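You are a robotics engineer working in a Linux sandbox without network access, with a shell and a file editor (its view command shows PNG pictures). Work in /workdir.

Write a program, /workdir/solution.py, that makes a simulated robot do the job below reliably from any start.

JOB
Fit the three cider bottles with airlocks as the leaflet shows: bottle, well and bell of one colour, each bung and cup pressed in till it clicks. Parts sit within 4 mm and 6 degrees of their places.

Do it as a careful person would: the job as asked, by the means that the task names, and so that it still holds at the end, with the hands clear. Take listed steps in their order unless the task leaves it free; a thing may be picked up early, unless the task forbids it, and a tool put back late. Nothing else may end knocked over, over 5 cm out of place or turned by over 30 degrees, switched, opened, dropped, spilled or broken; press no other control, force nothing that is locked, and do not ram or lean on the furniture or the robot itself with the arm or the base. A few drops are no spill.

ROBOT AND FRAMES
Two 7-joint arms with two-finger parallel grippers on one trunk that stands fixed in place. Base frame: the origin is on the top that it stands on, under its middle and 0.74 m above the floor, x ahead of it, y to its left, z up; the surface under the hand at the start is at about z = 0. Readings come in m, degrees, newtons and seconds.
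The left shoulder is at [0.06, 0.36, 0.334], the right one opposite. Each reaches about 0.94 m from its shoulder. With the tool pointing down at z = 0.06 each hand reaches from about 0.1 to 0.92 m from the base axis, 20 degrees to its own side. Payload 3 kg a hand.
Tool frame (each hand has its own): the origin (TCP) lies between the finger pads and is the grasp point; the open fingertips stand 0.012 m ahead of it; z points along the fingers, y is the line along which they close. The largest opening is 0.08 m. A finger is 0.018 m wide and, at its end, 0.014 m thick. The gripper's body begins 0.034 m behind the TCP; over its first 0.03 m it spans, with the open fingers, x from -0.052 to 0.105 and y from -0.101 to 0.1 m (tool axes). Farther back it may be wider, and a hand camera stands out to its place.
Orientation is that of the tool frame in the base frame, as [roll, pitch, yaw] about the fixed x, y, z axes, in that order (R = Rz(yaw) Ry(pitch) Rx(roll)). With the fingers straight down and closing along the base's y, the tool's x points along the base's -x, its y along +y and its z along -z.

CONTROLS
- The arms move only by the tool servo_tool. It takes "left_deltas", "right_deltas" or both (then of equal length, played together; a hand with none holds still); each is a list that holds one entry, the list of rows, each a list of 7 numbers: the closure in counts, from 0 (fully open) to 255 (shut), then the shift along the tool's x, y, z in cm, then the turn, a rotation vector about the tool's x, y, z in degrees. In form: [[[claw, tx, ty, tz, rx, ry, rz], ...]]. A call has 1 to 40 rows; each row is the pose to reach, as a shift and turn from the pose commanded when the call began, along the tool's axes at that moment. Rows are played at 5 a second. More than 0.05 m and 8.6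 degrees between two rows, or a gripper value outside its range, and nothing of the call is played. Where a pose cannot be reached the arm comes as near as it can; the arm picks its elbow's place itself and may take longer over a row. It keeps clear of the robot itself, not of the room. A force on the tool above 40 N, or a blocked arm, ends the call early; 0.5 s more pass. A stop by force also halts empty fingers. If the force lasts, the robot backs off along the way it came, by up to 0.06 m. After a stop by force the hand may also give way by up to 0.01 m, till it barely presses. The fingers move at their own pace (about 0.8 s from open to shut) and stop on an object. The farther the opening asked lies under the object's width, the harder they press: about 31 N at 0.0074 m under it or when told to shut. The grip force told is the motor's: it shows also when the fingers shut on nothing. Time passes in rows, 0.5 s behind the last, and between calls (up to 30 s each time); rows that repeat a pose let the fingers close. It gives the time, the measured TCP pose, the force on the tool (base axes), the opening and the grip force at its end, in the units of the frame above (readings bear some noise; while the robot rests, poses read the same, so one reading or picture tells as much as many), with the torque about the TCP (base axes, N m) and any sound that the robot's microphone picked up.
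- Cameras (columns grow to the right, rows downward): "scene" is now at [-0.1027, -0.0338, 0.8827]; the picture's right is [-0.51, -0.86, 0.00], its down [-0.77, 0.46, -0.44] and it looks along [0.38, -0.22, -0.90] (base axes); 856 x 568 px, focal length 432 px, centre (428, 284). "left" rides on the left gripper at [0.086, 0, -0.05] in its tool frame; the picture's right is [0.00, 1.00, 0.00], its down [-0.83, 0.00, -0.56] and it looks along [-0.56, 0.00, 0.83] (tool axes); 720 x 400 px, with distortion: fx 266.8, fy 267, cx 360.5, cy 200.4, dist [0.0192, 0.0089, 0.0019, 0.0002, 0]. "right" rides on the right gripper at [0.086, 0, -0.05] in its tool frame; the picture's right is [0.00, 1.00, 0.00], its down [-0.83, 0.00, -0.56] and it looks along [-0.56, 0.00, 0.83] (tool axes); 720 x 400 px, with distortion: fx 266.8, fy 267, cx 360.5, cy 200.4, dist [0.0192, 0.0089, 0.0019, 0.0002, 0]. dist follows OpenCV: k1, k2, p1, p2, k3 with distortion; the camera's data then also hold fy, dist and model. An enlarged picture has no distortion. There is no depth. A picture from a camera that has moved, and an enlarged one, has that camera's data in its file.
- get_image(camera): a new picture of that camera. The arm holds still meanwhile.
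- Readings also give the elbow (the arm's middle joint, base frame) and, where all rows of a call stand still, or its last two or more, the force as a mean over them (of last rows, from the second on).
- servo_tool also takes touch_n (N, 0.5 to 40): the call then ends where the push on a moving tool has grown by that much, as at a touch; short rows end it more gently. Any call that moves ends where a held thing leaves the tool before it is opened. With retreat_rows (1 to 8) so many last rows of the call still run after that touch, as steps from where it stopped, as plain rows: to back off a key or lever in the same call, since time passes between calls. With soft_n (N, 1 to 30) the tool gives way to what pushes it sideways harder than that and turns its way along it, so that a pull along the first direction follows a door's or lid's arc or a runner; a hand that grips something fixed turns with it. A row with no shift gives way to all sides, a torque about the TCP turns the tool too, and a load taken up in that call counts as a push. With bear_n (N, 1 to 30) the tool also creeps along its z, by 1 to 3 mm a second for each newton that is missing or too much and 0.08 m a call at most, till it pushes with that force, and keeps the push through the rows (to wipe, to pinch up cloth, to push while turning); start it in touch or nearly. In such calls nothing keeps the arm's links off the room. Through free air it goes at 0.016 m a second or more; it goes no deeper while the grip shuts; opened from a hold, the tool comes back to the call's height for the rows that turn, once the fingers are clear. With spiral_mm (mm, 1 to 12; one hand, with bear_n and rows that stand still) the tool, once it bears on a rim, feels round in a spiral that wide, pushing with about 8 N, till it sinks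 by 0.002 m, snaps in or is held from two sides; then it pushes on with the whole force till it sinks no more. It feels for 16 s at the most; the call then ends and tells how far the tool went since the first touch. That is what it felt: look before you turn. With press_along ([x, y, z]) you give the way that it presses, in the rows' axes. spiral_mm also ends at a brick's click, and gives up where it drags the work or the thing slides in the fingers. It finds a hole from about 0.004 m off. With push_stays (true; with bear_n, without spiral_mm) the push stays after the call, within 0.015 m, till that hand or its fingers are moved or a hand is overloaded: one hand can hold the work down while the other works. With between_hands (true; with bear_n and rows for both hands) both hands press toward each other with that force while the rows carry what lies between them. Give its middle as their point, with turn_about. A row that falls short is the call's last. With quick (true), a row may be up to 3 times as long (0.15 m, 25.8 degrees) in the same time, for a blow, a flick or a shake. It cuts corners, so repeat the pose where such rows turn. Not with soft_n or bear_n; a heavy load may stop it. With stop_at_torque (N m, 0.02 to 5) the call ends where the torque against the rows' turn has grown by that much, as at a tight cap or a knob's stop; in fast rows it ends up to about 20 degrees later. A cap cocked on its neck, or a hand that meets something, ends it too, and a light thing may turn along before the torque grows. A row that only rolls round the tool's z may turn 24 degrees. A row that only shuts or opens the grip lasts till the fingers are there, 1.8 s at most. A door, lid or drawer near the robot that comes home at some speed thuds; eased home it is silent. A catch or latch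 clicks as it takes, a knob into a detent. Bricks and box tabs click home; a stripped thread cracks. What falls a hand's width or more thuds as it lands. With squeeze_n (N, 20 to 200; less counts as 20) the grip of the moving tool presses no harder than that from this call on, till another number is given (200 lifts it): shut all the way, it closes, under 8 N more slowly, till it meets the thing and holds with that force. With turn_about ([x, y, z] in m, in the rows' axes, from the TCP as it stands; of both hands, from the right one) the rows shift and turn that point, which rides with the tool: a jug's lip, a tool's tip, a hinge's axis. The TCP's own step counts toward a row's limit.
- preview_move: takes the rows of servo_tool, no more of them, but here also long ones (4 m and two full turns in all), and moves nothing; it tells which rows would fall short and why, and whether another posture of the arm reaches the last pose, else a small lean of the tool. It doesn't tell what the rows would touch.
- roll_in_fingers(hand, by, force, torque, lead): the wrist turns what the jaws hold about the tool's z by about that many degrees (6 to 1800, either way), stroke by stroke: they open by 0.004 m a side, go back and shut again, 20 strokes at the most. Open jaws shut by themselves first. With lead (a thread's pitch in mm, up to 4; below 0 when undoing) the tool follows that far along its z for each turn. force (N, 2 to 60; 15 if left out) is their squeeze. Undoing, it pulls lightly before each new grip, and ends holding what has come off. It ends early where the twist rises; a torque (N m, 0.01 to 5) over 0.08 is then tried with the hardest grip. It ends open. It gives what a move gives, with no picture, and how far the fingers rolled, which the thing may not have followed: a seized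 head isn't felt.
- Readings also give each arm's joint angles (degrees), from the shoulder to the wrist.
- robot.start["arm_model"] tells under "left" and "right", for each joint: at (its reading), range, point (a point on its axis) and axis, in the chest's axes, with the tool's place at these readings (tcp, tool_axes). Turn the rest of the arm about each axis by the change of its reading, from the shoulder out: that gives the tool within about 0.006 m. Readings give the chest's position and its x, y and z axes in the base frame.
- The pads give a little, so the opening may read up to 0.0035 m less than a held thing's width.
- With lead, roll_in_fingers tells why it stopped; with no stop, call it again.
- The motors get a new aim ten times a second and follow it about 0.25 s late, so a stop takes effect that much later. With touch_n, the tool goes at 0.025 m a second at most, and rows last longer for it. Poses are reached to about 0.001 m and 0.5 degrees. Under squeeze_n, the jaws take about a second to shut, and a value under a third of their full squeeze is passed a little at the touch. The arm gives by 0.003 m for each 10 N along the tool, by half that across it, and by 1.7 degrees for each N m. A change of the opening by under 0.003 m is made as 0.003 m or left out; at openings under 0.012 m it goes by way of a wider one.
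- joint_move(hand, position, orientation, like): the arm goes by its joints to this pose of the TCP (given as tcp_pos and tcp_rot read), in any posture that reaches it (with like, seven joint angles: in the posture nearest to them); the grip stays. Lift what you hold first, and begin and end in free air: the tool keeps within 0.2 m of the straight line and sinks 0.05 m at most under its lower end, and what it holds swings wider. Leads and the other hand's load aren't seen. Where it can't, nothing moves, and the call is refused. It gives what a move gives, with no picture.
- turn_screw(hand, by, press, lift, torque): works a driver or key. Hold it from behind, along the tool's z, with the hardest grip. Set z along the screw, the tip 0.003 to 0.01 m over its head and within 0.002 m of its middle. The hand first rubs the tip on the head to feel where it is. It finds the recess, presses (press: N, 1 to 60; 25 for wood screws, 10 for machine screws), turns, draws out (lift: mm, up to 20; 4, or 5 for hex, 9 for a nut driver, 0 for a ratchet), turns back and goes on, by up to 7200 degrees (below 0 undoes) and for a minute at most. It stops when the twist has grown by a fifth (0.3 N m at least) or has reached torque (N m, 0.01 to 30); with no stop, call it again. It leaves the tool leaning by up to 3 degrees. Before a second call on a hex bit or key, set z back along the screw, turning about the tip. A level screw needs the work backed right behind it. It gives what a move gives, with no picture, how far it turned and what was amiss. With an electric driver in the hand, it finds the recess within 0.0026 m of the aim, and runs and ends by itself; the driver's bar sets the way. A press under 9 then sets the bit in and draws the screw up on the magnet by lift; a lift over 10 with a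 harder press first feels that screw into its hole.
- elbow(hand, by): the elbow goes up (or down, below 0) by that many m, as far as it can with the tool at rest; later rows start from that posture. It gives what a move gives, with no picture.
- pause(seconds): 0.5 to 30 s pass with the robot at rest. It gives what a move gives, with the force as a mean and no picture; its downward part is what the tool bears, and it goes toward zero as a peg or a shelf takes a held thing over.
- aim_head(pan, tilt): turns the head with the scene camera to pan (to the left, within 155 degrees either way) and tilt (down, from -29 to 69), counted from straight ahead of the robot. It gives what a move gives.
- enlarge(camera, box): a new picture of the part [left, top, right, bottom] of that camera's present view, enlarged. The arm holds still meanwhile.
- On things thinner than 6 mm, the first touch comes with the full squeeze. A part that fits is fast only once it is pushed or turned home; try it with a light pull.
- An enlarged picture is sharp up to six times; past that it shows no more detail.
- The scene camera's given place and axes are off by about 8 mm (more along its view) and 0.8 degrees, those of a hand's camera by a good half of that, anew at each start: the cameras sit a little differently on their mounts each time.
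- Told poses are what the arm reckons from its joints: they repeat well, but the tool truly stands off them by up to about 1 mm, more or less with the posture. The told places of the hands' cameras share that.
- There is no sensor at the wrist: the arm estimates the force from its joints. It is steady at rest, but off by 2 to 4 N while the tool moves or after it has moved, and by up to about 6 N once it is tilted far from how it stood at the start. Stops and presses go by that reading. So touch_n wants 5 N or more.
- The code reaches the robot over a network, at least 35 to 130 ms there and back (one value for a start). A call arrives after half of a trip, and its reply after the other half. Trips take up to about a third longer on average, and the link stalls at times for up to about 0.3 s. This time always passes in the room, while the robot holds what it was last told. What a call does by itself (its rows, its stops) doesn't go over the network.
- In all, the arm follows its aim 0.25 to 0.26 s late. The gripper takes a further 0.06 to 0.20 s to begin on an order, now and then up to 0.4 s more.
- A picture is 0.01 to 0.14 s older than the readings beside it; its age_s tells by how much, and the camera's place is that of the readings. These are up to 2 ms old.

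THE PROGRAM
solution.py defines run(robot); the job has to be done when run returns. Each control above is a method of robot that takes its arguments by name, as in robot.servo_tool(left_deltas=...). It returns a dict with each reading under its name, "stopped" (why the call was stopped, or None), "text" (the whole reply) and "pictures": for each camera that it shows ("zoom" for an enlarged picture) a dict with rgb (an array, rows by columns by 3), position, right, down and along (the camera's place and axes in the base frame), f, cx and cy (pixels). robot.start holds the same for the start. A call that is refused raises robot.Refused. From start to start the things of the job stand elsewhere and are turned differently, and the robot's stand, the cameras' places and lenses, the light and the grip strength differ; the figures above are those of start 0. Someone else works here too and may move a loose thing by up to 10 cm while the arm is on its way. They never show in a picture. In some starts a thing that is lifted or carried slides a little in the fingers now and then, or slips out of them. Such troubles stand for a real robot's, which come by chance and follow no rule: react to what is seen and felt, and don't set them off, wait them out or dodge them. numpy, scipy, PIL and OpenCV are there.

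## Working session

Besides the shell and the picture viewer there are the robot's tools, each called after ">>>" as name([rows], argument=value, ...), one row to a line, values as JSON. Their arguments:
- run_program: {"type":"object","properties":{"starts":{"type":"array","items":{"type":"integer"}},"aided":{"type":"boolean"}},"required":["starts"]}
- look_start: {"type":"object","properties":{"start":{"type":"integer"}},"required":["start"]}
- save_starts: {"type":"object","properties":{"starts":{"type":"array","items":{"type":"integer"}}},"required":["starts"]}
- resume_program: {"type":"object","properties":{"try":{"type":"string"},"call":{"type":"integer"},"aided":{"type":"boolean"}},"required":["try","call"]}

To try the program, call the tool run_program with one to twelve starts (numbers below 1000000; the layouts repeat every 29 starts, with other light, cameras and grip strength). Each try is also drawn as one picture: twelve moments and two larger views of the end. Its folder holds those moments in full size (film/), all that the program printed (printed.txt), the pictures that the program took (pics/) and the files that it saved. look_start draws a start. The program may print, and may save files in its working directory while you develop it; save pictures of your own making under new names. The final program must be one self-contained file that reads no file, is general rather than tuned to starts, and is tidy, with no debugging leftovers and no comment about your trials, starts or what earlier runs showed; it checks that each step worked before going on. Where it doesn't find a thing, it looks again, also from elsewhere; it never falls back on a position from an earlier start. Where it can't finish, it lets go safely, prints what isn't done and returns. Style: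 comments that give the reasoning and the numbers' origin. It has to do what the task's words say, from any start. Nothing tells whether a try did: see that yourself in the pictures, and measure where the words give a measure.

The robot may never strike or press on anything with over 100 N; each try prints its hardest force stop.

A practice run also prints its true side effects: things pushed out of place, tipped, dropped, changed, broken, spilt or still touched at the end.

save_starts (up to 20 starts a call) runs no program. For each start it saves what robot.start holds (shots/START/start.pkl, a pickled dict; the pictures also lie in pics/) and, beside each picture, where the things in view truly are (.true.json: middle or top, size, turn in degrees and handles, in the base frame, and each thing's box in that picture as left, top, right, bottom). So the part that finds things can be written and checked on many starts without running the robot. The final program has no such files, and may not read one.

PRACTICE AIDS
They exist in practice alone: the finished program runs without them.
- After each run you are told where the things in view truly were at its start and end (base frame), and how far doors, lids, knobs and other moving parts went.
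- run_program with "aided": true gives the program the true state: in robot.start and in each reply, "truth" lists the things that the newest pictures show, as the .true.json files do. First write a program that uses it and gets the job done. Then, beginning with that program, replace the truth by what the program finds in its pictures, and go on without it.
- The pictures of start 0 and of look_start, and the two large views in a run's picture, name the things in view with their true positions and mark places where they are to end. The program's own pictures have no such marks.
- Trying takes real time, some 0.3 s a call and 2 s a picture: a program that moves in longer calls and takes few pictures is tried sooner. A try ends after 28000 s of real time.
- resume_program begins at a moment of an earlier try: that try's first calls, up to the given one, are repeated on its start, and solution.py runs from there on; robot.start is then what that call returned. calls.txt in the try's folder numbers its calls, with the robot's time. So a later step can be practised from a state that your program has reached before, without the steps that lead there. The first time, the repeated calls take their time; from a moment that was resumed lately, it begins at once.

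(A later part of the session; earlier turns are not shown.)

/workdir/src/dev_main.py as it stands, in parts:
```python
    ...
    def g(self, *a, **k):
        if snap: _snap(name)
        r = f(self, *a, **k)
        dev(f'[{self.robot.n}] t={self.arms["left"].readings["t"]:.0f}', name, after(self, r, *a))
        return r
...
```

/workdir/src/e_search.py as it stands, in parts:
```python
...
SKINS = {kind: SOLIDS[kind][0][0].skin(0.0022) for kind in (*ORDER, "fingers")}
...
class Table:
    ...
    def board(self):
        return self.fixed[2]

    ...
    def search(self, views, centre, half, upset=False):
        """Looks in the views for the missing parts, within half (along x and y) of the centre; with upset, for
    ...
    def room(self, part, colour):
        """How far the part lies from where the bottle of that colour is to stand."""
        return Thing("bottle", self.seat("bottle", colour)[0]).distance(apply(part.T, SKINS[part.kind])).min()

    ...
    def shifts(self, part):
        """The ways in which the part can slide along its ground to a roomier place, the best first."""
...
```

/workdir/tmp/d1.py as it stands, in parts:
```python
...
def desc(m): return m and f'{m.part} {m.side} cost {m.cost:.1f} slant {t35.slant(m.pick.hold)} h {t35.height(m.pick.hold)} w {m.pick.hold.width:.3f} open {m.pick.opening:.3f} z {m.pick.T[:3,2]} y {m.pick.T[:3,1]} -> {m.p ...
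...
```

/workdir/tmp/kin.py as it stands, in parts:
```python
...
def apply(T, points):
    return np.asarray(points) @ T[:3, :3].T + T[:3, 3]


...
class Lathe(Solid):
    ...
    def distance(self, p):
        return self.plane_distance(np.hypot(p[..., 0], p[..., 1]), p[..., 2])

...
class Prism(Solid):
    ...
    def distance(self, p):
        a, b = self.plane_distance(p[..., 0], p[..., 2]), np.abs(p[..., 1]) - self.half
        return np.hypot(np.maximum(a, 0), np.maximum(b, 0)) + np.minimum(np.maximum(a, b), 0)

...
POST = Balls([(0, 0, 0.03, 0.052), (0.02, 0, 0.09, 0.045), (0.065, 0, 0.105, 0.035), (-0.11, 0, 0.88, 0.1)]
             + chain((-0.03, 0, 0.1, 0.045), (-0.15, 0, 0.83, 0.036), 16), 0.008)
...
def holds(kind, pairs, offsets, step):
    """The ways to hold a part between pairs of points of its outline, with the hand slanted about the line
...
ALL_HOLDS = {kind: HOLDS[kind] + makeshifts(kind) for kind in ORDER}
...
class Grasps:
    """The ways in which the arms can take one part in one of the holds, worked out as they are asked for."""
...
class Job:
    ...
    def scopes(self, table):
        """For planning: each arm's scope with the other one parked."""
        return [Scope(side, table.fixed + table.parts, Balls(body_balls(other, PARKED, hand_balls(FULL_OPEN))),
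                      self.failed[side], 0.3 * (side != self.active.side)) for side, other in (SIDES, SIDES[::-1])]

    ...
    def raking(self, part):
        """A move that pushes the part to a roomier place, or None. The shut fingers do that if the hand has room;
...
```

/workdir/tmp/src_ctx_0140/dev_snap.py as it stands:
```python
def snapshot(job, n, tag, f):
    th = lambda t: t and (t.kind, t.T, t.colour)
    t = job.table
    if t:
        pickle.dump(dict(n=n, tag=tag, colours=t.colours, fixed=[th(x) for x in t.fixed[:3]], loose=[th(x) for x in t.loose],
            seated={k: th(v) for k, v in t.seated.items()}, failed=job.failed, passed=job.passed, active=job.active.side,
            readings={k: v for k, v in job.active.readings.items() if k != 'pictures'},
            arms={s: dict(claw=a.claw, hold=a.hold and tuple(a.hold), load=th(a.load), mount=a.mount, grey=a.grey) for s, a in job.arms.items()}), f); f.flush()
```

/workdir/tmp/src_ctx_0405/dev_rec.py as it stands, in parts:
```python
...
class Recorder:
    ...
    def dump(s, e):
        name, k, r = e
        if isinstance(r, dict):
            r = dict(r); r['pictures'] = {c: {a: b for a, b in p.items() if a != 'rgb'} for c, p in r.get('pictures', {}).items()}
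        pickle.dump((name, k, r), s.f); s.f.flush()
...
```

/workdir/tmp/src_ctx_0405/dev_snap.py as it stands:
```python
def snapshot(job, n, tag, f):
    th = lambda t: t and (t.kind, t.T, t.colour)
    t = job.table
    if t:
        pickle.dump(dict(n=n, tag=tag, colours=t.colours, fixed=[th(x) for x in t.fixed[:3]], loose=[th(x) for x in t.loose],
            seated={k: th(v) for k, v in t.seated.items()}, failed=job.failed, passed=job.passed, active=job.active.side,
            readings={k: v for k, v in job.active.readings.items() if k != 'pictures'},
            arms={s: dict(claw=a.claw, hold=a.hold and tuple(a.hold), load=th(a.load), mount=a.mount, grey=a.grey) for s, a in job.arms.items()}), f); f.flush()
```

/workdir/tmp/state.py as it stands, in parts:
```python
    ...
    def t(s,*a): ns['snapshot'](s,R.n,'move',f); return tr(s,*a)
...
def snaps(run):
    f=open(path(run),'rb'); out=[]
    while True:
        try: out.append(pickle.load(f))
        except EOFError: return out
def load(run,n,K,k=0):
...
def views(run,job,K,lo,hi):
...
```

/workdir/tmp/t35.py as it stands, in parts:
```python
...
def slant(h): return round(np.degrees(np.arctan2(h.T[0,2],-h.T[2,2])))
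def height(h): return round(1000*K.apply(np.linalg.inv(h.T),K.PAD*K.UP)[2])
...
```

```bash
cd /workdir; cat src/d_plan.py src/d_grasp.py
```

```text
# ---------------------------------------------------------------- planning
HOME = np.array([0, -20, 0, 130, 0, 65, -45.0])  # elbow up, fingers down, the last joint at mid range
SPAN = np.array([90, 70, 90, 120, 90, 90, 150.0])  # how far from HOME a joint begins to look contorted
PACE = np.array([1, 1, 1, 1, 1, 1, 0.6])  # the last joint swings little, so its travel counts less
PARKED = np.array([-55, -35, 0, 115, 0, 100, -45.0])  # swung to its own side, the hand over 0.5 m up
WALLS = np.array([0.54, 1.1])  # the room's walls stand at least this far beyond the rack, along x and y
NEAREST_RACK = (0.22, -0.3)  # where the rack is taken to be, for that, until it is seen
FAR = 0.06  # gaps wider than this are all alike
# Tries at a route: how many postures to sample (none: to grope), the gap kept on the way (the arm follows a
# planned posture only to within some degrees), and by how much a narrower gap at an end has to widen with each degree.
ATTEMPTS = ((60, 0.03, 0.0005), (300, 0.03, 0.0005), (0, 0.024, 0.0003), (0, 0.018, 0.0002), (0, 0.012, 0.00005))
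STRIDE = 2.5  # degrees between the postures that are checked along a way


def shortfall(value, least, ample):
    """A cost that is 0 from ample on, grows to 1 at least, and is infinite below that."""
    with np.errstate(invalid="ignore"):
        return np.where(value >= least, np.clip((ample - value) / (ample - least), 0, 1) ** 2, np.inf)


def travel(a, b):
    return np.abs((a - b) * PACE).max(-1)


def posture_cost(q):
    """Keeps joints off their limits, and the arm from stretching out or folding the hand onto the forearm."""
    margin = np.minimum(q - np.maximum(Q_LOW, [-180, -180, -180, 25, -180, -180, -220]),
                        np.minimum(Q_HIGH, [180, 180, 180, 180, 180, 160, 180]) - q)
    cost = 2 * shortfall(margin, 2.5, 14).sum(-1) + 0.25 * (((q - HOME) / SPAN) ** 2).sum(-1)
    return np.where(np.isnan(cost), np.inf, cost)


def slide(side, q, shift, steps=8):
    """The postures (steps, n, 7) through which servo_tool takes q (n, 7) when it shifts the tool in a
    straight line: it uses the least joint motion."""
    F = frames(side, q)
    start, path = F[:, 6], []
    for step in range(1, steps + 1):
        axes = F[..., :3, 2] * SIGN[side][:, None]
        J = np.concatenate([np.cross(axes, F[:, 6:, :3, 3] - F[..., :3, 3]), axes], -1)
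        twist = 0.5 * np.cross(F[:, 6, :3, :3], start[:, :3, :3], axis=1).sum(-1)
        error = np.concatenate([start[:, :3, 3] + shift * step / steps - F[:, 6, :3, 3], twist], -1)
        gain = np.linalg.solve(np.swapaxes(J, 1, 2) @ J + 1e-5 * np.eye(6), error[..., None])
        q = q + np.degrees(J @ gain)[..., 0]
        F = frames(side, q)
        path.append(q)
    path = np.array(path)
    path[:, np.linalg.norm(start[:, :3, 3] + shift - F[:, 6, :3, 3], axis=1) > 0.006] = np.nan
    return path


def shortest_way(nodes, tolls, free):
    """The postures that lead from the first of the nodes to the second, or None. An edge is checked only
    once it lies on the shortest way; each stop costs its toll, and like 20 degrees."""
    length = cdist(nodes * PACE, nodes * PACE) ** 1.2 + 20 ** 1.2 + tolls
    length[0, 1], checked = np.inf, set()
    for _ in range(200):
        far, before = dijkstra(length, indices=0, return_predecessors=True)
        if np.isinf(far[1]):
            break
        way = [1]
        while way[0]:
            way.insert(0, before[way[0]])
        for i, j in zip(way, way[1:]):
            if (i, j) not in checked and not free(nodes[i], nodes[j]):
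                length[i, j] = length[j, i] = np.inf
                break
            checked.add((i, j))
        else:
            return list(nodes[way[1:]])
    return None


def lineage(nodes, before, k):
    """The postures of a tree from number k back to its root."""
    line = [nodes[k]]
    while k:
        k = before[k]
        line.append(nodes[k])
    return line


def straightened(way, free):
    """The way, less its first posture and all that a free straight line can skip."""
    stops = [0]
    while stops[-1] < len(way) - 1:
        last = stops[-1]
        stops.append(next((k for k in range(len(way) - 1, last + 1, -1) if free(way[last], way[k])), last + 1))
    return [way[k] for k in stops[1:]]


class Scope:
    """What one arm can do among the obstacles, while the other arm stands as the spheres other tell.
    The tool poses in failed have gone wrong before, and delay is the cost of bringing this arm into play."""

    def __init__(self, side, obstacles, other, failed=(), delay=0.0):
        self.side, self.obstacles, self.other, self.failed, self.delay = side, obstacles, other, failed, delay
        self.walls = WALLS + next((thing.centre[:2] for thing in obstacles if thing.kind == "rack"), NEAREST_RACK)

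    def without(self, *things):
        return Scope(self.side, [o for o in self.obstacles if o not in things], self.other, self.failed, self.delay)

    def misgivings(self, T):
        """A cost for tool poses that are much like one that has failed."""
        cost = np.zeros(len(T))
        for F in self.failed:
            alike = (T[:, :3, :3] * F[:3, :3]).sum((1, 2)) > 1 + 2 * math.cos(math.radians(25))
            cost += 3 * (alike & (np.linalg.norm(T[:, :3, 3] - F[:3, 3], axis=1) < 0.015))
        return cost

    def gaps(self, centres, radii, trust=1.0):
        """For each set of spheres (..., n, 3), its least distance to the table, the walls and each obstacle in
        turn. The table's height is known better than any place, so its distance may be counted trust times."""
        things = list(filter(None, (POST, *GUARDS, self.other, *self.obstacles)))
        p, r = centres.reshape(-1, 3), np.broadcast_to(radii, centres.shape[:-1]).ravel()
        count, square = centres.shape[-2], (p ** 2).sum(1)
        gaps = np.full((len(things) + 2, len(p) // count), FAR)
        gaps[-2:] = np.array([(p[:, 2] - r) * trust, (self.walls - p[:, :2]).min(1) - r]).reshape(2, -1, count).min(-1)
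        for gap, thing in zip(gaps, things):
            c = thing.centre
            near = np.flatnonzero(square - 2 * (p @ c) + c @ c < (thing.radius + FAR + r) ** 2)
            if len(near):
                np.minimum.at(gap, near // count, thing.clearance(p[near]) - r[near])
        return gaps.T.reshape(*centres.shape[:-2], len(gaps))

    def hand_gaps(self, T, hand, trust=1.0):
        return self.gaps(carried(T, hand[:, :3]), hand[:, 3], trust)

    def hand_gap(self, T, hand, trust=1.0):
        return self.hand_gaps(T, hand, trust).min(-1)

    def arm_gaps(self, q, trust=1.0):
        """The gaps of the links, that of the palm to the other arm, and those of the wrist and palm to the own
        arm. The robot guards against the last itself, so they may be counted trust times."""
        F = frames(self.side, q)
        links, radii = arm_centres(self.side, F), ARM_BALLS[:, 3]
        palm, palm_radii = carried(F[..., 6, :, :], PALM_BALLS[WIDEST, :3]), PALM_BALLS[WIDEST, 3]
        d = self.other.clearance(palm.reshape(-1, 3)).reshape(palm.shape[:-1]) - palm_radii
        own = [d.min(-1)]
        for a, ra, near, slack in ((palm, palm_radii, ARM_LINK <= 1, -0.015), (palm, palm_radii, ARM_LINK == 4, 0.015),
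                                   (links[..., ARM_LINK >= 4, :], radii[ARM_LINK >= 4], ARM_LINK <= 1, -0.005)):
            d = np.linalg.norm(a[..., None, :] - links[..., None, near, :], axis=-1) - ra[:, None] - radii[near]
            own.append(trust * (d.min((-1, -2)) + slack))
        return np.concatenate([self.gaps(links[..., ARM_LINK >= 2, :], radii[ARM_LINK >= 2]), np.stack(own, -1)], -1)

    def arm_cost(self, q):
        cost = posture_cost(q)
        fine = np.isfinite(cost)
        if fine.any():
            cost[fine] += 2 * shortfall(self.arm_gaps(q[fine]).min(-1), 0.008, 0.045)
        return cost

    def reach(self, T, shifts=(), keep=2):
        """The best postures for the tool poses T (n, 4, 4) from which the tool can also make each of the
        straight shifts (n, 3). Returns the index of the pose, the cost, and the posture at the pose and at
        the end of each shift."""
        q = postures(self.side, T[:, None], np.arange(-200, 115, 9.0)).reshape(len(T), -1, 7)
        cost = posture_cost(q)
        best = np.argsort(cost, 1)[:, :14]
        q = np.take_along_axis(q, best[..., None], 1)
        cost = self.arm_cost(q)
        best = np.argsort(cost, 1)[:, :keep]
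        index, rank = np.nonzero(np.isfinite(np.take_along_axis(cost, best, 1)))
        q, cost = q[index, best[index, rank]], cost[index, best[index, rank]]
        ends = [q]
        for shift in shifts:
            path = slide(self.side, q, np.broadcast_to(shift, (len(T), 3))[index])
            cost = np.maximum(cost, self.arm_cost(path[1::2]).max(0))
            ends.append(path[-1])
        fine = np.isfinite(cost)
        return index[fine], cost[fine], np.array(ends)[:, fine]

    def route(self, start, goal, hand, laden=False, upright=None):
        """Postures that lead from start to goal by straight lines of the joints, or None. A laden hand keeps low
        and off the far side where it can, so that what slips from it stays within reach. The tool-axes
        direction upright, if given, stays within 15 degrees of the vertical."""
        def gaps(q):
            T = frames(self.side, q)[:, 6]
            return np.concatenate([self.arm_gaps(q, 3)] + [self.hand_gaps(T, balls)
                                                           for balls in np.split(hand, [len(PALM_BALLS)])], 1)

        def clear(q):
            # Near both ends each gap is what it is, and has to widen from there.
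            near = np.minimum(*(gap + widening * travel(q, end)[:, None] for end, gap in zip((start, goal), at_ends)))
            level = upright is None or frames(self.side, q)[:, 6, 2, :3] @ upright > math.cos(0.26)
            return (gaps(q) >= np.minimum(near - 0.002, transit)).all(1) & level

        def free(a, b):
            return clear(np.linspace(a, b, 2 + int(travel(a, b) / STRIDE))).all()

        at_ends, rng = gaps(np.array([start, goal])), np.random.default_rng(0)
        for count, transit, widening in ATTEMPTS:
            if free(start, goal):
                return [goal]
            if count:
                nodes = self.stepping_stones(start, goal, count, rng)
                nodes = np.concatenate([[start, goal], nodes[clear(nodes)]])
                excess = np.maximum(frames(self.side, nodes)[:, 6, :3, 3] - [0.4, np.inf, 0.3], 0).sum(1)
                way = shortest_way(nodes, 1200 * excess * laden, free)
            else:
                way = straightened(self.grope(start, goal, clear, rng), free)
            if way:
                return way
        return None

    def grope(self, start, goal, clear, rng):
        """A way out of nooks, or an empty one: trees of clear postures grow from both ends till they meet. They
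        shoot by turns toward each other, every which way, and along straight shifts of the tool, mostly upward."""
        trees = [[start[None], [0]], [goal[None], [0]]]  # the postures, and the number of the one before each
        for k in range(600):
            (nodes, before), others, manner = trees[k % 2], trees[1 - k % 2][0], k // 2 % 3
            own, aims = (np.outer([len(nodes), len(others)], rng.random(24) ** 0.3)).astype(int)  # mostly young ones
            if manner == 0:
                targets = others[aims]
            elif manner == 1:
                targets = nodes[own] + rng.normal(0, 45, (24, 7))
            else:
                targets = slide(self.side, nodes[own], rng.normal([0, 0, 0.05], 0.025, (24, 3)), 4)[-1]
            roots = cdist(targets * PACE, nodes * PACE).argmin(1)
            shares = np.minimum(np.outer(np.arange(1, 11) * STRIDE, 1 / (travel(targets, nodes[roots]) + 1e-9)), 1)
            shoots = nodes[roots] + shares[..., None] * (targets - nodes[roots])
            fine = np.isfinite(posture_cost(shoots))
            fine[fine] = clear(shoots[fine])
            for shoot, count in enumerate(fine.cumprod(0).sum(0)):
                if manner == 0 and count and shares[count - 1, shoot] == 1:
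                    halves = lineage(*trees[k % 2], roots[shoot]), lineage(*trees[1 - k % 2], aims[shoot])
                    return halves[k % 2][::-1] + halves[1 - k % 2]
                if count:
                    nodes = trees[k % 2][0] = np.vstack([nodes, shoots[count - 1, shoot]])
                    before.append(roots[shoot])
        return []

    def stepping_stones(self, start, goal, count, rng):
        """Postures to go by: raised from both ends, raised from the line between them, and strewn about it."""
        ends = np.repeat([start, goal], 6, 0)
        raised = slide(self.side, ends, np.outer(np.tile(np.arange(1, 7) * 0.05, 2), UP))[-1]
        between = start + rng.random((count, 1)) * (goal - start)
        strewn = between + rng.random((count, 1)) * (HOME - between) * 0.6 + rng.normal(0, 14, (count, 7))
        T = frames(self.side, np.where(rng.random((count, 1)) < 0.5, start, goal))[:, 6]
        spun = Rotation.from_rotvec(np.outer(rng.normal(0, 1.0, count), UP)).as_matrix() @ T[:, :3, :3]
        places = frames(self.side, between)[:, 6, :3, 3] + rng.normal(0, 0.07, (count, 3))
        places[:, 2] = rng.uniform(0.3, 0.55, count)
        q = postures(self.side, pose(spun, places)[:, None], np.arange(-200, 115, 9.0)).reshape(count, -1, 7)
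        level = q[np.arange(count), np.argmin(posture_cost(q) + np.nan_to_num(travel(q, between[:, None])) / 60, 1)]
        nodes = np.concatenate([raised, strewn, level])
        return nodes[np.isfinite(posture_cost(nodes))]



# ---------------------------------------------------------------- choosing grasps
# Grips square to a part's axis: the height of the pads' middle, the part's width there (m), and a cost.
GRIPS = {
    "bottle": [(0.156, 0.0286, 0), (0.085, 0.058, 3), (0.07, 0.058, 3), (0.097, 0.058, 3.3), (0.055, 0.058, 3.3)],
    "bung": [(0.0265, 0.031, 0), (0.03, 0.031, 0.5), (0.0225, 0.031, 0.2), (0.005, 0.018, 0.6)],
    "cup": [(0.052, 0.0374, 0), (0.059, 0.0374, 0.15), (0.066, 0.0374, 0.35), (0.073, 0.0374, 0.9),
            (0.045, 0.0374, 0.1), (0.038, 0.0374, 0.4), (0.012, 0.0174, 0.6)],
    "bell": [(0.0515, 0.018, 0), (0.054, 0.018, 0.3), (0.011, 0.024, 0.3), (0.038, 0.041, 1.5)],
}
# Pairs of opposite corners of a part's outline (mm), and a cost: grips that will do to move it out of a tight spot.
CORNERS = {
    "bottle": [],
    "bung": [((0, 32), (0, 0), 0), ((15.5, 32), (-15.5, 15), 0.3), ((15.5, 32), (-9, 4), 0.6)],
    "cup": [((18.7, 77), (-18.7, 31), 0.3), ((0, 77), (0, 0), 3)],
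    "bell": [((0, 56), (0, 0), 0), ((20.5, 38), (-12, 0), 0.6)],
}
MARGINS = ((0.018, 0.0), (0.012, 0.25), (0.007, 0.9))  # how much wider than the part the fingers open, and the cost
BACK = 0.09  # the hand comes in, and leaves, along its fingers from this far off
LIFT = {"bottle": 0.11, "bung": 0.08, "cup": 0.08, "bell": 0.08}  # clears wells and lying parts
HOVER = 0.03  # of a part's foot over the rim that it is to enter

# T is the part's pose in tool axes; a pinch takes it lightly, with the very fingertips.
Hold = namedtuple("Hold", "T width cost pinch", defaults=[False])
# A tool pose with the hand's opening there, and the postures BACK from it and straight above it.
Stance = namedtuple("Stance", "cost hold T opening back above")
# The poses that will do for a part, the height that it comes down from, and the part that takes it, if any.
# A part that serves as a stick goes on from there by a level sweep, and drives the pushed part before it.
Goal = namedtuple("Goal", "poses rise base sweep pushed", defaults=[None, np.zeros(3), None])
Move = namedtuple("Move", "cost side part goal pick place")


def holds(kind, pairs, offsets, step):
    """The ways to hold a part between pairs of points of its outline, with the hand slanted about the line
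    between them in steps (degrees). The offsets tell how far that line may lie off the pads' middle, along
    the tool's x and z, and at what cost."""
    out = []
    for (a, b, cost), (x, z, extra), slant in itertools.product(pairs, offsets, np.arange(180, -180, -step)):
        width, skew = math.dist(a, b), math.degrees(math.atan2(b[1] - a[1], a[0] - b[0]))
        R = turn([0, 1, 0], 180 - slant) @ turn([1, 0, 0], skew)
        T, hand = pose(R, [x, 0, PAD + z] - R @ np.r_[0, np.add(a, b) / 2]), hand_balls(width + 0.004)
        if z and (kind == "bottle" or not 40 < abs(slant) < 140):
            continue
        if (Thing(kind, T).distance(hand[:, :3]) - hand[:, 3]).min() > 0.001:
            # From above, a push runs along the fingers and the camera sees the part from the side.
            awkward = (2.0 if kind in ("bottle", "bung") else 0.5) * (min(abs(slant), 120) / 90) ** 2
            # Pads that stick out past its top hold the part by a corner, and it slowly turns in them.
            overhang = apply(np.linalg.inv(T), PAD * UP)[2] > Thing(kind, T).size[2]
            out.append(Hold(T, width, cost + extra + min(awkward, 1.2) + 1.5 * overhang))
    return out


def square_pairs(kind):
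    return [((width / 2, height), (-width / 2, height), cost) for height, width, cost in GRIPS[kind]]


def makeshifts(kind):
    """Holds that are tried only where the ordinary ones have little room: finer slants, the pads' edges, and
    the corners. A bung may also be pinched by its top edge, which is all that stands out of a well: those holds
    put the pads' lowest corners level with that edge, and the hand feels its way down from there."""
    pairs = square_pairs(kind)
    for a, b, cost in CORNERS[kind]:
        pairs += [(*np.array([a, b]) / 1000, cost), (*np.array([b, a]) * [-0.001, 0.001], cost)]
    found = holds(kind, pairs, ((0, 0, 2), (0, 0.005, 2.5), (0.005, 0, 3), (-0.005, 0, 3)), 7.5)
    for slant in np.arange(-45, 76, 7.5) if kind == "bung" else ():
        R = turn([0, 1, 0], 180 - slant)
        found.append(Hold(pose(R, [-0.007 * np.sign(slant), 0, TIP] - R @ (0.0322 * UP)), 0.031, 4 + abs(slant) / 60, True))
    return found


HOLDS = {kind: holds(kind, square_pairs(kind), ((0, 0, 0), (0, 0.005, 0.7)), 15) for kind in ORDER}
ALL_HOLDS = {kind: HOLDS[kind] + makeshifts(kind) for kind in ORDER}
# For a push, the shut fingers count as a stick that the hand always holds.
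FINGERS, SHUT = Thing("fingers", np.eye(4)), Hold(pose(turn([0, 1, 0], 180), TIP * UP), 0.0, 0)


def suits(hold, part):
    """Only an upright bung can be pinched, and a toppled bottle would swing round if taken by its neck."""
    return angle_between(part.axis, UP) < 15 if hold.pinch else hold.width > 0.05 or not part.toppled


def spun(T, step=10):
    """The pose of a round part, turned about its axis in steps; the first has its y level."""
    R = pointing(unit(T[:3, 2]))
    return pose(np.array([R @ turn(UP, a) for a in range(-90, 270, step)]), T[:3, 3])


def swung(T, axis, foot):
    """The pose of a round part with that axis and foot, turned as little as may be from the pose T."""
    return pose(Rotation.align_vectors([unit(axis)], T[None, :3, 2])[0].as_matrix() @ T[:3, :3], foot)


def aligned(tool, held, seat):
    """The tool pose, turned as little as may be from tool, that brings the round part held to the seat."""
    return swung(tool @ held, seat[:3, 2], seat[:3, 3]) @ np.linalg.inv(held)


def hand_costs(scope, hold, T, rise):
    """For each tool pose: the cost of the little room that the hand has there, on its way in and on its
    way up, and the best opening."""
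    cost, opening, shut = np.full(len(T), np.inf), np.zeros(len(T)), np.zeros(len(T))
    near = np.flatnonzero(carried(T, PALM_BALLS[WIDEST, :3])[..., 2].min(1) > 0.02)
    for z in (0, rise / 2, rise):
        if len(near):
            gap = scope.hand_gap(shifted(T[near], z * UP), hand_balls(hold.width), 2)
            shut[near] = np.minimum(shut[near], gap) if z else gap
            near = near[gap > 0.0015]
    for margin, extra in MARGINS:
        near, wide = np.flatnonzero((shut > 0.0015) & (cost > extra)), min(hold.width + margin, FULL_OPEN)
        if len(near):
            way = np.array([shifted(T[near], -d * T[near, :3, 2]) for d in (0, 0.015, 0.04, BACK)])
            least = np.minimum(shut[near], scope.hand_gap(way, hand_balls(wide), 2).min(0))
            value = extra + 3 * shortfall(least, 0.0015, 0.012)
            better = value < cost[near]
            cost[near[better]], opening[near[better]] = value[better], wide
    return cost, opening


def picking(scope, hold, part, step=10):
    """The tool poses that take the part in that hold, with their hand_costs."""
    T = spun(part.T, step) @ np.linalg.inv(hold.T)
    return T, *hand_costs(scope, hold, T, LIFT[part.kind])


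def placing(scope, hold, goal):
    """The tool poses that put a held part at the goal, with their hand_costs. The fingers may come right up to
    the base: if they meet it in the last millimetres, the part is in, and can be pressed from above."""
    T = goal.poses @ np.linalg.inv(hold.T)
    cost, opening = hand_costs(scope.without(goal.base), hold, T, goal.rise)
    if goal.base is not None:
        hand = hand_balls(hold.width)
        cost = cost + 6 * shortfall((goal.base.distance(apply(T[0], hand[:, :3])) - hand[:, 3]).min(), -0.004, 0.003)
    for share in (0.25, 0.5, 0.75, 1) if goal.pushed else ():
        cost = np.maximum(cost, hand_costs(scope.without(goal.pushed), hold, shifted(T, share * goal.sweep), goal.rise)[0])
    return T, cost, opening


def stances(scope, hold, T, cost, opening, rise, sweep=np.zeros(3)):
    """The tool poses, with their hand_costs, that the arm can take: the cheapest first."""
    fine = np.flatnonzero(np.isfinite(cost))
    if not len(fine):
        return []
    shifts = [-BACK * T[fine, :3, 2], rise * UP] + [sweep] * bool(sweep.any())
    index, effort, (_, back, above, *_) = scope.reach(T[fine], shifts)
    effort = effort + (cost + scope.misgivings(T))[fine[index]]
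    return sorted((Stance(e, hold, T[k], opening[k], b, a) for k, e, b, a in zip(fine[index], effort, back, above)),
                  key=lambda stance: stance.cost)


class Grasps:
    """The ways in which the arms can take one part in one of the holds, worked out as they are asked for."""

    def __init__(self, scopes, part, choice):
        self.scopes, self.part = [scope.without(part) for scope in scopes], part
        self.holds = [hold for hold in choice[part.kind] if suits(hold, part)]
        self.either = Scope(None, self.scopes[0].obstacles, None)  # the room for a hand is the same for both arms
        self.room = functools.cache(lambda k: picking(self.either, self.holds[k], part, 10 if choice is HOLDS else 5))
        self.picks = functools.cache(lambda k, scope: stances(scope, self.holds[k], *self.room(k), LIFT[part.kind]))

    def exist(self):
        return any(self.picks(k, scope) for k in range(len(self.holds)) for scope in self.scopes)

    def best_move(self, goal, bound=np.inf):
        """The cheapest way, under the bound, to take the part to the goal, or None. The room for the hand is
        quick to tell, so the arm's postures are worked out only for holds that may still win."""
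        queue, best, patience = sorted((hold.cost, k, None) for k, hold in enumerate(self.holds)), None, 12
        # Two postures cost about 0.6 at best; a move that is hardly cheaper is not worth the search.
        while queue and patience and queue[0][0] + 0.6 < 0.85 * bound:
            _, k, place = heapq.heappop(queue)
            hold, room = self.holds[k], self.room(k)[1].min()
            if place is None:
                if hold.cost + room < bound:
                    place = placing(self.either, hold, goal)
                    heapq.heappush(queue, (hold.cost + room + place[1].min(), k, place))
                continue
            for scope in self.scopes:
                picks = self.picks(k, scope)[:6]
                places = stances(scope, hold, *place, goal.rise, goal.sweep)[:12] if picks else []
                for a, b in itertools.product(picks, places):
                    cost = hold.cost + a.cost + b.cost + travel(a.above, b.above) / 250 + scope.delay
                    cost += 30 * hold.pinch * math.dist(a.T[:3, 3], b.T[:3, 3])  # a pinch does not last for long
                    if cost < bound:
                        best, bound = Move(cost, scope.side, self.part, goal, a, b), cost
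            patience -= best is not None
        return best
```

```bash
cd /workdir; cat src/c_things.py; cat tmp/d1.py; ls runs/030_start318 runs/030_start318/film | head -40
```

```text
# ---------------------------------------------------------------- shapes
class Solid:
    """A solid that is given by a plane outline in mm; distances to the outline are kept in a table."""

    def __init__(self, outline, cell):
        self.outline, self.cell = np.array(outline, float) / 1000, cell
        self.low, self.high = self.outline.min(0) - 0.03, self.outline.max(0) + 0.03
        axes = [np.arange(a, b + cell, cell) for a, b in zip(self.low, self.high)]
        p = np.stack(np.meshgrid(*axes, indexing="ij"), -1)
        distance, inside = np.full(p.shape[:2], np.inf), np.zeros(p.shape[:2], bool)
        for a, b in zip(self.outline, np.roll(self.outline, -1, 0)):
            if a[1] != b[1]:
                crossing = a[0] + (p[..., 1] - a[1]) * (b[0] - a[0]) / (b[1] - a[1])
                inside ^= ((a[1] > p[..., 1]) != (b[1] > p[..., 1])) & (p[..., 0] < crossing)
            if a[0] or b[0]:
                t = np.clip((p - a) @ (b - a) / ((b - a) @ (b - a)), 0, 1)
                distance = np.minimum(distance, np.linalg.norm(p - a - t[..., None] * (b - a), axis=-1))
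        self.table = np.where(inside, -distance, distance)

    def plane_distance(self, u, v):
        p = np.stack([u, v], -1)
        near = np.clip(p, self.low, self.high)
        index = np.rint((near - self.low) / self.cell).astype(int)
        d = self.table[index[..., 0], index[..., 1]]
        return np.where(d > 0, np.sqrt(d ** 2 + ((p - near) ** 2).sum(-1)), d)


class Lathe(Solid):
    """An outline (radius, height), run anticlockwise and turned about z."""

    def __init__(self, outline, cell=0.0004):
        super().__init__(outline, cell)
        r, (h0, h1) = self.outline[:, 0].max(), (self.outline[:, 1].min(), self.outline[:, 1].max())
        self.box = np.array([[-r, -r, h0], [r, r, h1]])

    def distance(self, p):
        return self.plane_distance(np.hypot(p[..., 0], p[..., 1]), p[..., 2])

    def skin(self, spacing):
        """Points all over its surface."""
        rings = []
        for a, b in zip(self.outline, np.roll(self.outline, -1, 0)):
            for r, h in np.linspace(a, b, 1 + int(np.linalg.norm(b - a) / spacing), endpoint=False):
                angles = np.linspace(0, 2 * np.pi, 1 + int(2 * np.pi * r / spacing), endpoint=False)
                rings.append(np.stack([r * np.cos(angles), r * np.sin(angles), np.full_like(angles, h)], 1))
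        return np.concatenate(rings)

    def edges(self, eye, spacing):
        """Points and tangents on the lines that a picture from the eye may show: the rings at the
        outline's corners, and the two limbs of each cone between them."""
        points, tangents = [], []
        before, after = np.roll(self.outline, 1, 0), np.roll(self.outline, -1, 0)
        for last, (r, h), (r2, h2) in zip(before, self.outline, after):
            if r > 0 and (r2, h2) != (r, h) and angle_between([r, h] - last, [r2 - r, h2 - h]) > 25:
                a = np.linspace(0, 2 * np.pi, max(8, int(2 * np.pi * r / spacing)), endpoint=False)
                points.append(np.stack([r * np.cos(a), r * np.sin(a), np.full_like(a, h)], 1))
                tangents.append(np.stack([-np.sin(a), np.cos(a), 0 * a], 1))
            if h2 > h and r > 0:
                cosine = (r + (eye[2] - h) * (r2 - r) / (h2 - h)) / max(math.hypot(eye[0], eye[1]), 1e-6)
                count = int(round(math.hypot(r2 - r, h2 - h) / spacing))
                for way in (1, -1) if abs(cosine) < 0.97 and count else ():
                    a = math.atan2(eye[1], eye[0]) + way * math.acos(cosine)
                    start = np.array([r * math.cos(a), r * math.sin(a), h])
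                    line = np.array([r2 * math.cos(a), r2 * math.sin(a), h2]) - start
                    points.append(start + (np.arange(count)[:, None] + 0.5) / count * line)
                    tangents.append(np.tile(unit(line), (count, 1)))
        return np.concatenate(points), np.concatenate(tangents)


class Prism(Solid):
    """An outline (x, z), drawn out along y to the given length in mm."""

    def __init__(self, outline, length):
        super().__init__(outline, 0.001)
        self.half = length / 2000
        (x0, z0), (x1, z1) = self.outline.min(0), self.outline.max(0)
        self.box = np.array([[x0, -self.half, z0], [x1, self.half, z1]])

    def distance(self, p):
        a, b = self.plane_distance(p[..., 0], p[..., 2]), np.abs(p[..., 1]) - self.half
        return np.hypot(np.maximum(a, 0), np.maximum(b, 0)) + np.minimum(np.maximum(a, b), 0)

    def edges(self, eye, spacing):
        points, tangents = [], []
        for (x, z), (x2, z2) in zip(self.outline, np.roll(self.outline, -1, 0)):
            for y, end in ((-self.half, (x2, -self.half, z2)), (self.half, (x2, self.half, z2)),
                           (-self.half, (x, self.half, z))):
                line = np.subtract(end, (x, y, z))
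                count = int(np.linalg.norm(line) / spacing / 2)
                points.append((x, y, z) + (np.arange(count)[:, None] + 0.5) / max(count, 1) * line)
                tangents.append(np.tile(unit(line), (count, 1)))
        return np.concatenate(points), np.concatenate(tangents)


def slab(width, length, height):
    return Prism([(-width / 2, 0), (width / 2, 0), (width / 2, height), (-width / 2, height)], length)


def tube(inner, outer, height):
    return Lathe([(inner, 0), (outer, 0), (outer, height), (inner, height)])


def at(solid, x=0.0, y=0.0, z=0.0):
    return solid, np.array([x, y, z])


# Sizes in mm, measured in close-up pictures. A part's z runs from its foot to its top, as it is fitted.
WELL = Lathe([(30.5, 0), (37.5, 0), (37.5, 30), (34, 30), (30.5, 25)])
WELL_PITCH, RACK_TOP, BOARD_TOP = 0.1, 0.016, 0.015
LABEL = 0.0745  # the height of the middle of a bottle's label
SOCKETS = ((-0.076, tube(9.5, 16, 16)), (-0.001, tube(12.5, 19, 16)), (0.074, tube(5, 12, 16)))
SOLIDS = {
    "bottle": [at(Lathe([(0, 0), (26, 0), (28.5, 5), (28.5, 103), (26, 118), (13, 148), (13, 158), (14.3, 160),
                         (14.3, 166), (13, 168), (0, 168)])), at(tube(28, 29, 51), z=LABEL - 0.0255)],
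    "bung": [at(Lathe([(4.7, 0), (7.3, 0), (9, 4), (9, 15), (15.5, 15), (15.5, 32), (6.2, 32), (4.7, 29)]))],
    "cup": [at(Lathe([(0, 0), (2.8, 0), (4.3, 3), (4.3, 15), (8.7, 15), (8.7, 23), (18.7, 31), (18.7, 77),
                      (16.5, 77), (16.5, 33), (0, 33)]))],
    "bell": [at(Lathe([(10, 0), (12, 0), (12, 22), (15.5, 28), (15.5, 36), (20.5, 36), (20.5, 40), (9, 40),
                       (9, 56), (0, 56), (0, 34), (10, 34)]))],
    "fingers": [at(Lathe([(0, 0), (13, 0), (13, 45), (0, 45)]))],  # shut, they are about as stout as this rod
    "rack": [at(slab(110, 320, 16))] + [at(WELL, y=k * WELL_PITCH, z=RACK_TOP) for k in (-1, 0, 1)],
    "board": [at(slab(230, 230, 15))] + [at(s, x, y, BOARD_TOP) for x, s in SOCKETS for y in (-0.075, 0, 0.075)],
    "leaflet": [at(Prism([(-96, 0), (96, 0), (55, 265)], 420))],
    "foot": [at(Prism([(-155, 0), (75, 0), (75, 18), (-155, 18)], 190)),
             at(Prism([(-155, 0), (0, 0), (0, 140), (-60, 140), (-155, 85)], 150)),
             at(Lathe([(0, 0), (80, 0), (58, 140), (58, 270), (0, 270)], 0.002))],
    # The room round an arm's foot that the robot keeps both arms out of, as preview_move tells it.
    "guard": [at(Lathe([(0, 0), (105, 0), (105, 150), (96, 175), (96, 270), (0, 270)], 0.001))],
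}
COLOURS = ("green", "yellow", "red")
ORDER = ("bottle", "bung", "cup", "bell")  # the leaflet's steps
PUSH_FITS = ("bung", "cup")  # these click home, and have no colour
DEPTHS = {"bottle": 0.03, "bung": 0.015, "cup": 0.015, "bell": 0.036}  # how deep each sits in what is under it
BERTHS = {"leaflet": 0.008, "bottle": 0.008}  # extra room kept round what a touch would topple
GUARD = 0.025  # the robot stops this far short of its own links


class Thing:
    """Something on the table: its kind, its colour if that matters, and the pose T of its foot."""

    def __init__(self, kind, T, colour=None):
        self.kind, self.T, self.colour, self.solids = kind, T, colour, SOLIDS[kind]
        corners = np.concatenate([solid.box + offset for solid, offset in self.solids])
        self.middle, self.size = (corners.min(0) + corners.max(0)) / 2, np.ptp(corners, axis=0)
        self.radius = np.linalg.norm(self.size) / 2
        self.berth = BERTHS.get(kind, 0.0) if T[2, 3] < RACK_TOP / 2 else 0.0  # a well keeps a bottle from toppling

    def __str__(self):
        return f"{self.colour} {self.kind}" if self.colour else self.kind

    @property
    def centre(self):
        return apply(self.T, self.middle)

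    @property
    def axis(self):
        return unit(self.T[:3, 2])

    @property
    def toppled(self):
        return self.kind == "bottle" and angle_between(self.axis, UP) > 10

    def moved(self, T):
        return Thing(self.kind, T, self.colour)

    def distance(self, points):
        p = apply(np.linalg.inv(self.T), points)
        return np.min([solid.distance(p - offset) for solid, offset in self.solids], 0)

    def clearance(self, points):
        """The distance less the berth. Low down it needs little, since a touch there only slides the thing."""
        return self.distance(points) - self.berth * np.clip(points[:, 2] / 0.03 - 0.5, 0.25, 1)

    def edges(self, eye, spacing):
        """Points and tangents, in the thing's own axes, on its lines as seen from the eye."""
        eye = apply(np.linalg.inv(self.T), eye)
        lines = [(solid.edges(eye - offset, spacing), offset) for solid, offset in self.solids]
        return np.concatenate([p + offset for (p, _), offset in lines]), np.concatenate([t for (_, t), _ in lines])

    def hides(self, points, eye):
        """Which of the points it hides from the eye, found by marching along the lines of sight."""
        hidden, rays = np.zeros(len(points), bool), unit(eye - points)
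        nearest = ((self.centre - points) * rays).sum(1)
        aside = np.linalg.norm(points + rays * nearest[:, None] - self.centre, axis=1)
        close = np.flatnonzero((aside < self.radius) & (nearest > -self.radius))
        way = np.maximum(nearest[close] - self.radius, 0.0015)
        stride = 0.001
        while len(close):
            d = self.distance(points[close] + rays[close] * way[:, None])
            hidden[close] = d < -0.0005
            way, stride = way + np.maximum(d, stride), stride + self.radius / 120
            going = ~hidden[close] & (way < nearest[close] + self.radius)
            close, way = close[going], way[going]
        return hidden


class Balls:
    """An obstacle made of spheres (x, y, z, radius)."""

    def __init__(self, balls, berth=GUARD):
        self.balls, self.berth = np.asarray(balls, float), berth
        self.centre = self.balls[:, :3].mean(0)
        self.radius = (np.linalg.norm(self.balls[:, :3] - self.centre, axis=1) + self.balls[:, 3]).max()

    def distance(self, points):
        return (cdist(points, self.balls[:, :3]) - self.balls[:, 3]).min(1)

    def clearance(self, points):
        return self.distance(points) - self.berth


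def chain(start, end, count):
    return np.linspace(start, end, count).tolist()


# Spheres (x, y, z, radius) that cover the first six links of the right arm, each in its link's frame.
LINK_BALLS = [
    [(0, -0.07, 0, 0.062), (0, -0.04, -0.06, 0.06), (0, 0, -0.13, 0.06)],
    [(0, 0, 0.07, 0.062), (0, -0.06, 0.04, 0.06), (0, -0.12, 0.01, 0.06), (0, -0.18, 0, 0.058)],
    [(0, 0, -0.08, 0.062), (0.04, 0.03, -0.035, 0.062), (0.0825, 0.058, 0, 0.06)],
    [(0, 0, 0.058, 0.06), (-0.04, 0.04, 0.03, 0.062), (-0.0825, 0.09, 0, 0.062)],
    [(0, 0, -0.23, 0.062), (0, 0.04, -0.18, 0.055), (0, 0.07, -0.135, 0.043), (0, 0.085, -0.09, 0.038),
     (0, 0.088, -0.045, 0.043), (0, 0.082, 0, 0.053)],
    [(0, 0, 0, 0.056), (0.045, 0.01, 0, 0.052), (0.088, 0.036, 0, 0.048), (0.088, -0.015, 0, 0.048)],
]
ARM_BALLS = np.concatenate(LINK_BALLS)
ARM_LINK = np.repeat(np.arange(6), [len(balls) for balls in LINK_BALLS])
# The left arm is its mirror image; the plane of the arm is square to the y and z of the links by turns.
MIRROR = {"left": np.where(ARM_LINK[:, None] % 2, [1, 1, -1], [1, -1, 1]), "right": 1}
# The gripper in tool axes: body, flange, the box opposite the camera, the camera and its stalk.
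PALM_BALLS = np.array(
    chain((0, -0.085, -0.053, 0.02), (0, 0.085, -0.053, 0.02), 9)
    + chain((0, -0.075, -0.08, 0.029), (0, 0.075, -0.08, 0.029), 5)
    + [(0, 0, -0.135, 0.048), (0, -0.062, -0.13, 0.03), (0, 0.062, -0.13, 0.03)]
    + [(-0.043, y, z, 0.011) for y in (-0.008, 0.008) for z in (-0.052, -0.08)]
    + [(0.091, 0, -0.066, 0.026), (0.06, 0, -0.085, 0.014), (0.04, 0, -0.098, 0.014)])
WIDEST = [0, 8, 9, 13, 15, 16, 21]  # those that stand out far enough to meet the own arm
# One finger, with y counted from its pad: 18 mm wide, 15 mm thick at the tip, 27 mm at the root.
FINGER_BALLS = np.array(
    [(x, y, z, 0.003) for x in (-0.0058, 0, 0.0058) for y in (0.003, 0.012) for z in (0.0095, 0.001, -0.007)]
    + [(0, 0.012, -0.017, 0.011), (0, 0.016, -0.028, 0.012)])
PAD, TIP = 0.003, 0.0125  # how far the pads' middle and the fingertips lie ahead of the TCP
FULL_OPEN = 0.08
# The post of the head, with its foot and bracket, and the head.
POST = Balls([(0, 0, 0.03, 0.052), (0.02, 0, 0.09, 0.045), (0.065, 0, 0.105, 0.035), (-0.11, 0, 0.88, 0.1)]
             + chain((-0.03, 0, 0.1, 0.045), (-0.15, 0, 0.83, 0.036), 16), 0.008)
FEET, GUARDS = ([Thing(kind, pose(np.eye(3), BASE[side])) for side in SIDES] for kind in ("foot", "guard"))


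def hand_balls(opening, load=None):
    """The hand's spheres in tool axes; load is a Thing whose pose is given in those axes."""
    finger = FINGER_BALLS + [0, opening / 2, 0, 0]
    balls = [PALM_BALLS, finger, finger * [1, -1, 1, 1]]
    if load is not None:
        r, height = load.size[0] / 2, load.size[2]
        heights = np.linspace(r * 0.6, height - r * 0.6, 2 + int(height / r))
        balls.append(np.c_[apply(load.T, np.outer(heights, UP)), np.full(len(heights), r * 1.15)])
    return np.concatenate(balls)


def carried(T, points):
    """Points (n, 3) taken along by each of the poses T (..., 4, 4)."""
    return points @ np.swapaxes(T[..., :3, :3], -1, -2) + T[..., None, :3, 3]


def arm_centres(side, F):
    """The centres of ARM_BALLS for link frames F."""
    centres = ARM_BALLS[:, :3] * MIRROR[side]
    return np.concatenate([carried(F[..., i, :, :], centres[ARM_LINK == i]) for i in range(6)], -2)


def body_balls(side, q, hand):
    """All spheres of one arm and its hand, in the base frame."""
    F = frames(side, q)
    return np.r_[np.c_[arm_centres(side, F), ARM_BALLS[:, 3]], np.c_[apply(F[6], hand[:, :3]), hand[:, 3]]]


import sys,time,pickle; sys.path.insert(0,'/workdir/tmp')
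import kin as K, numpy as np, t35
from kin import *
np.set_printoptions(precision=3,suppress=True)
def tab(name):
    P,cols,M=pickle.load(open(f'/workdir/tmp/tab_{name}.pkl','rb')); P=[Thing(*a) for a in P]
    t=Table(P[0],cols,P[1],P[2]); t.loose=P[3:]; return t
def desc(m): return m and f'{m.part} {m.side} cost {m.cost:.1f} slant {t35.slant(m.pick.hold)} h {t35.height(m.pick.hold)} w {m.pick.hold.width:.3f} open {m.pick.opening:.3f} z {m.pick.T[:3,2]} y {m.pick.T[:3,1]} -> {m.place.T[:3,3]} {m.goal.pushed and m.goal.sweep}'
if __name__=='__main__':
    t=tab('25'); cup=t.loose[-1]; j=t35.J(t)
    for name,tt in (('now',t),('later',t.foreseen(cup,cup.T))):
        j.table=tt; c=tt.loose[-1]; t0=time.time()
        g=Grasps(j.scopes(tt),c,ALL_HOLDS); ok=[k for k in range(len(g.holds)) if np.isfinite(g.room(k)[1]).any()]
        print(name,len(g.holds),'room',len(ok),'picks',sum(bool(g.picks(k,s)) for k in ok for s in g.scopes),time.time()-t0)
        print([(t35.slant(g.holds[k]),t35.height(g.holds[k]),round(g.holds[k].width,3),round(g.holds[k].cost+g.room(k)[1].min(),1)) for k in ok][:20])
        m,cost=j.move_aside(c); print(desc(m),cost,time.time()-t0)
        m=j.raking(c); print('rake',desc(m),time.time()-t0)
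runs/030_start318:
calls.txt
dev.txt
film
film.png
log.pkl
pics
printed.txt
snap.pkl
solution.py

runs/030_start318/film:
00_0s.png
01_34s.png
02_96s.png
03_135s.png
04_192s.png
05_270s.png
06_415s.png
07_571s.png
08_741s.png
09_889s.png
10_1044s.png
11_1170s.png
```

View /workdir/runs/030_start318/film/11_1170s.png

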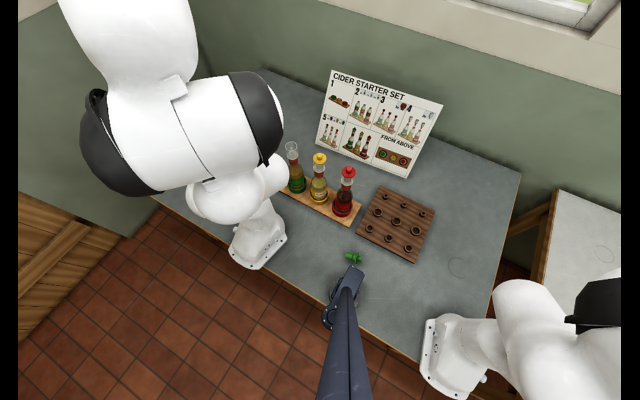

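```bash
cd /workdir/tmp; export OMP_NUM_THREADS=1 OPENBLAS_NUM_THREADS=1; cat > d10.py <<'E'
from d1 import *
import state,rec
run='030_start318'
S=state.snaps(run); 
for s in S[-30:]: print(s['n'],s['tag'][:40],[(a[0],a[2],np.round(a[1][:3,3],3)) for a in s['loose']])
E
python d10.py | head -24; grep -n "MOVE\|TROUBLE" ../runs/030_start318/dev.txt | head -24 | cut -c1-200
```

```text
678 hunt []
686 no way is found to take a bell []
686 hunt []
695 no way is found to take a bell []
695 hunt []
703 no way is found to take a bell []
703 hunt []
711 no way is found to take a bell []
711 hunt []
719 no way is found to take a bell []
719 hunt []
728 no way is found to take a bell []
728 hunt []
736 no way is found to take a bell []
736 hunt []
744 no way is found to take a bell []
744 hunt []
754 no way is found to take a bell []
754 hunt []
762 no way is found to take a bell []
762 hunt []
770 no way is found to take a bell []
770 hunt []
778 no way is found to take a bell []
2:[64] MOVE cup at [0.278 0.003 0.034] tilt 90 -> [0.476 0.715 0.022] left cost 2.7 slant 75 h 12.0 cpu 48
11:[110] MOVE red bottle at [0.412 0.465 0.084] tilt 0 -> red left cost 0.5 slant 15 h 156.0 cpu 54
25:[146] MOVE green bottle at [0.245 0.642 0.084] tilt 0 -> green left cost 0.9 slant 45 h 156.0 cpu 57
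39:[196] MOVE yellow bottle at [0.341 0.614 0.084] tilt 0 -> yellow left cost 0.7 slant 30 h 156.0 cpu 61
53:[241] MOVE bung at [ 0.173 -0.167  0.016] tilt 0 -> red left cost 0.9 slant 15 h 26.5 cpu 67
68:[277] MOVE bung at [ 0.239 -0.22   0.016] tilt 0 -> yellow left cost 1.1 slant 30 h 26.5 cpu 72
83:[315] MOVE bung at [ 0.37  -0.205  0.016] tilt 0 -> green right cost 1.7 slant -30 h 26.5 cpu 77
99:[365] MOVE cup at [ 0.469 -0.084  0.019] tilt 90 -> yellow right cost 1.3 slant -75 h 52.0 cpu 81
114:[405] MOVE cup at [0.486 0.74  0.019] tilt 90 -> green left cost 1.5 slant 60 h 52.0 cpu 86
129:[450] MOVE cup at [0.164 0.128 0.019] tilt 90 -> red right cost 3.7 slant -90 h 52.0 cpu 90
144:[501] MOVE red bell at [ 0.453 -0.153  0.028] tilt 0 -> red right cost 0.5 slant 0 h 51.5 cpu 99
158:[536] MOVE yellow bell at [0.361 0.025 0.043] tilt 0 -> yellow right cost 0.9 slant -15 h 54.0 cpu 102
171:[566] MOVE green bell at [ 0.14  -0.084  0.028] tilt 0 -> green left cost 1.3 slant 30 h 54.0 cpu 105
173:TROUBLE the green bell is no longer where it was [ 0.1403 -0.0841  0.028 ]
175:TROUBLE no way is found to take a bell [0.1241 0.026  0.0181]
177:TROUBLE no way is found to take a bell [0.124  0.0259 0.0181]
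179:TROUBLE no way is found to take a bell [0.1238 0.026  0.018 ]
181:TROUBLE no way is found to take a bell [0.124  0.0256 0.018 ]
183:TROUBLE no way is found to take a bell [0.1241 0.0258 0.018 ]
185:TROUBLE no way is found to take a bell [0.1241 0.0256 0.018 ]
187:TROUBLE no way is found to take a bell [0.1241 0.0257 0.018 ]
189:TROUBLE no way is found to take a bell [0.1242 0.0258 0.018 ]
191:TROUBLE no way is found to take a bell [0.1243 0.0258 0.0181]
193:TROUBLE no way is found to take a bell [0.124  0.0258 0.0181]
```

```bash
cd /workdir/tmp; export OMP_NUM_THREADS=1 OPENBLAS_NUM_THREADS=1; cat > d10.py <<'E'
from d1 import *
import state,rec
run='030_start318'
S=state.snaps(run); n=[s['n'] for s in S if 'no way' in s['tag']][0]
print([(s['n'],s['tag'][:12],len(s['loose'])) for s in S if 560<s['n']<620])
j0=state.load(run,n,K); t=j0.table
V=state.views(run,j0,K,n-12,n); print([v.n for v in V])
t.search(V,np.array([.124,.026,0]),(.2,.3)); bell=t.loose[0]; print(bell.centre,bell.axis,POST.distance(apply(bell.T,SKINS['bell'])).min(), t.rack.centre,t.board.centre)
pickle.dump((bell.kind,bell.T,bell.colour),open('bell318.pkl','wb'))
j=t35.J(t); t0=time.time(); g=Grasps(j.scopes(t),bell,ALL_HOLDS); ok=[k for k in range(len(g.holds)) if np.isfinite(g.room(k)[1]).any()]
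print(len(g.holds),'room',len(ok),'picks',sum(bool(g.picks(k,s)) for k in ok for s in g.scopes),time.time()-t0)
print([(t35.slant(g.holds[k]),t35.height(g.holds[k]),round(g.holds[k].width,3),round(g.holds[k].cost+g.room(k)[1].min(),1)) for k in ok][:20]); print(t.shifts(bell)[:20])
print(desc(j.raking(bell)),time.time()-t0)
E
python d10.py
```

```text
[(566, 'proud', 1), (566, 'move', 1), (588, 'relocate', 1), (591, 'relocate', 1), (591, 'the green be', 0), (592, 'hunt', 0), (602, 'no way is fo', 0), (602, 'hunt', 0), (612, 'no way is fo', 0), (612, 'hunt', 0)]
snapshot 602 no way is found to take a bell
[591, 596, 597, 601, 602]
[0.124 0.026 0.018] [ 0.186 -0.957  0.225] 0.05018579548399654 [0.27  0.25  0.023] [ 0.325 -0.051  0.016]
962 room 2 picks 0 2.246875286102295
[(120, 8, 0.024, np.float64(5.0)), (120, 8, 0.024, np.float64(6.8))]
[array([-0.028,  0.106,  0.   ]), array([-0.042,  0.102,  0.   ]), array([-0.014,  0.109,  0.   ]), array([-0.  , -0.11,  0.  ]), array([-0.021,  0.077,  0.   ]), array([-0.01 ,  0.079,  0.   ]), array([-0.055,  0.095,  0.   ]), array([-0.014, -0.109,  0.   ]), array([-0.031,  0.074,  0.   ]), array([ 0.014, -0.109,  0.   ]), array([-0.007,  0.05 ,  0.   ]), array([-0.013,  0.048,  0.   ]), array([0.  , 0.08, 0.  ]), array([-0.  , -0.08,  0.  ]), array([0.  , 0.05, 0.  ]), array([-0.004,  0.03 ,  0.   ])]
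None 8.149083375930786
```

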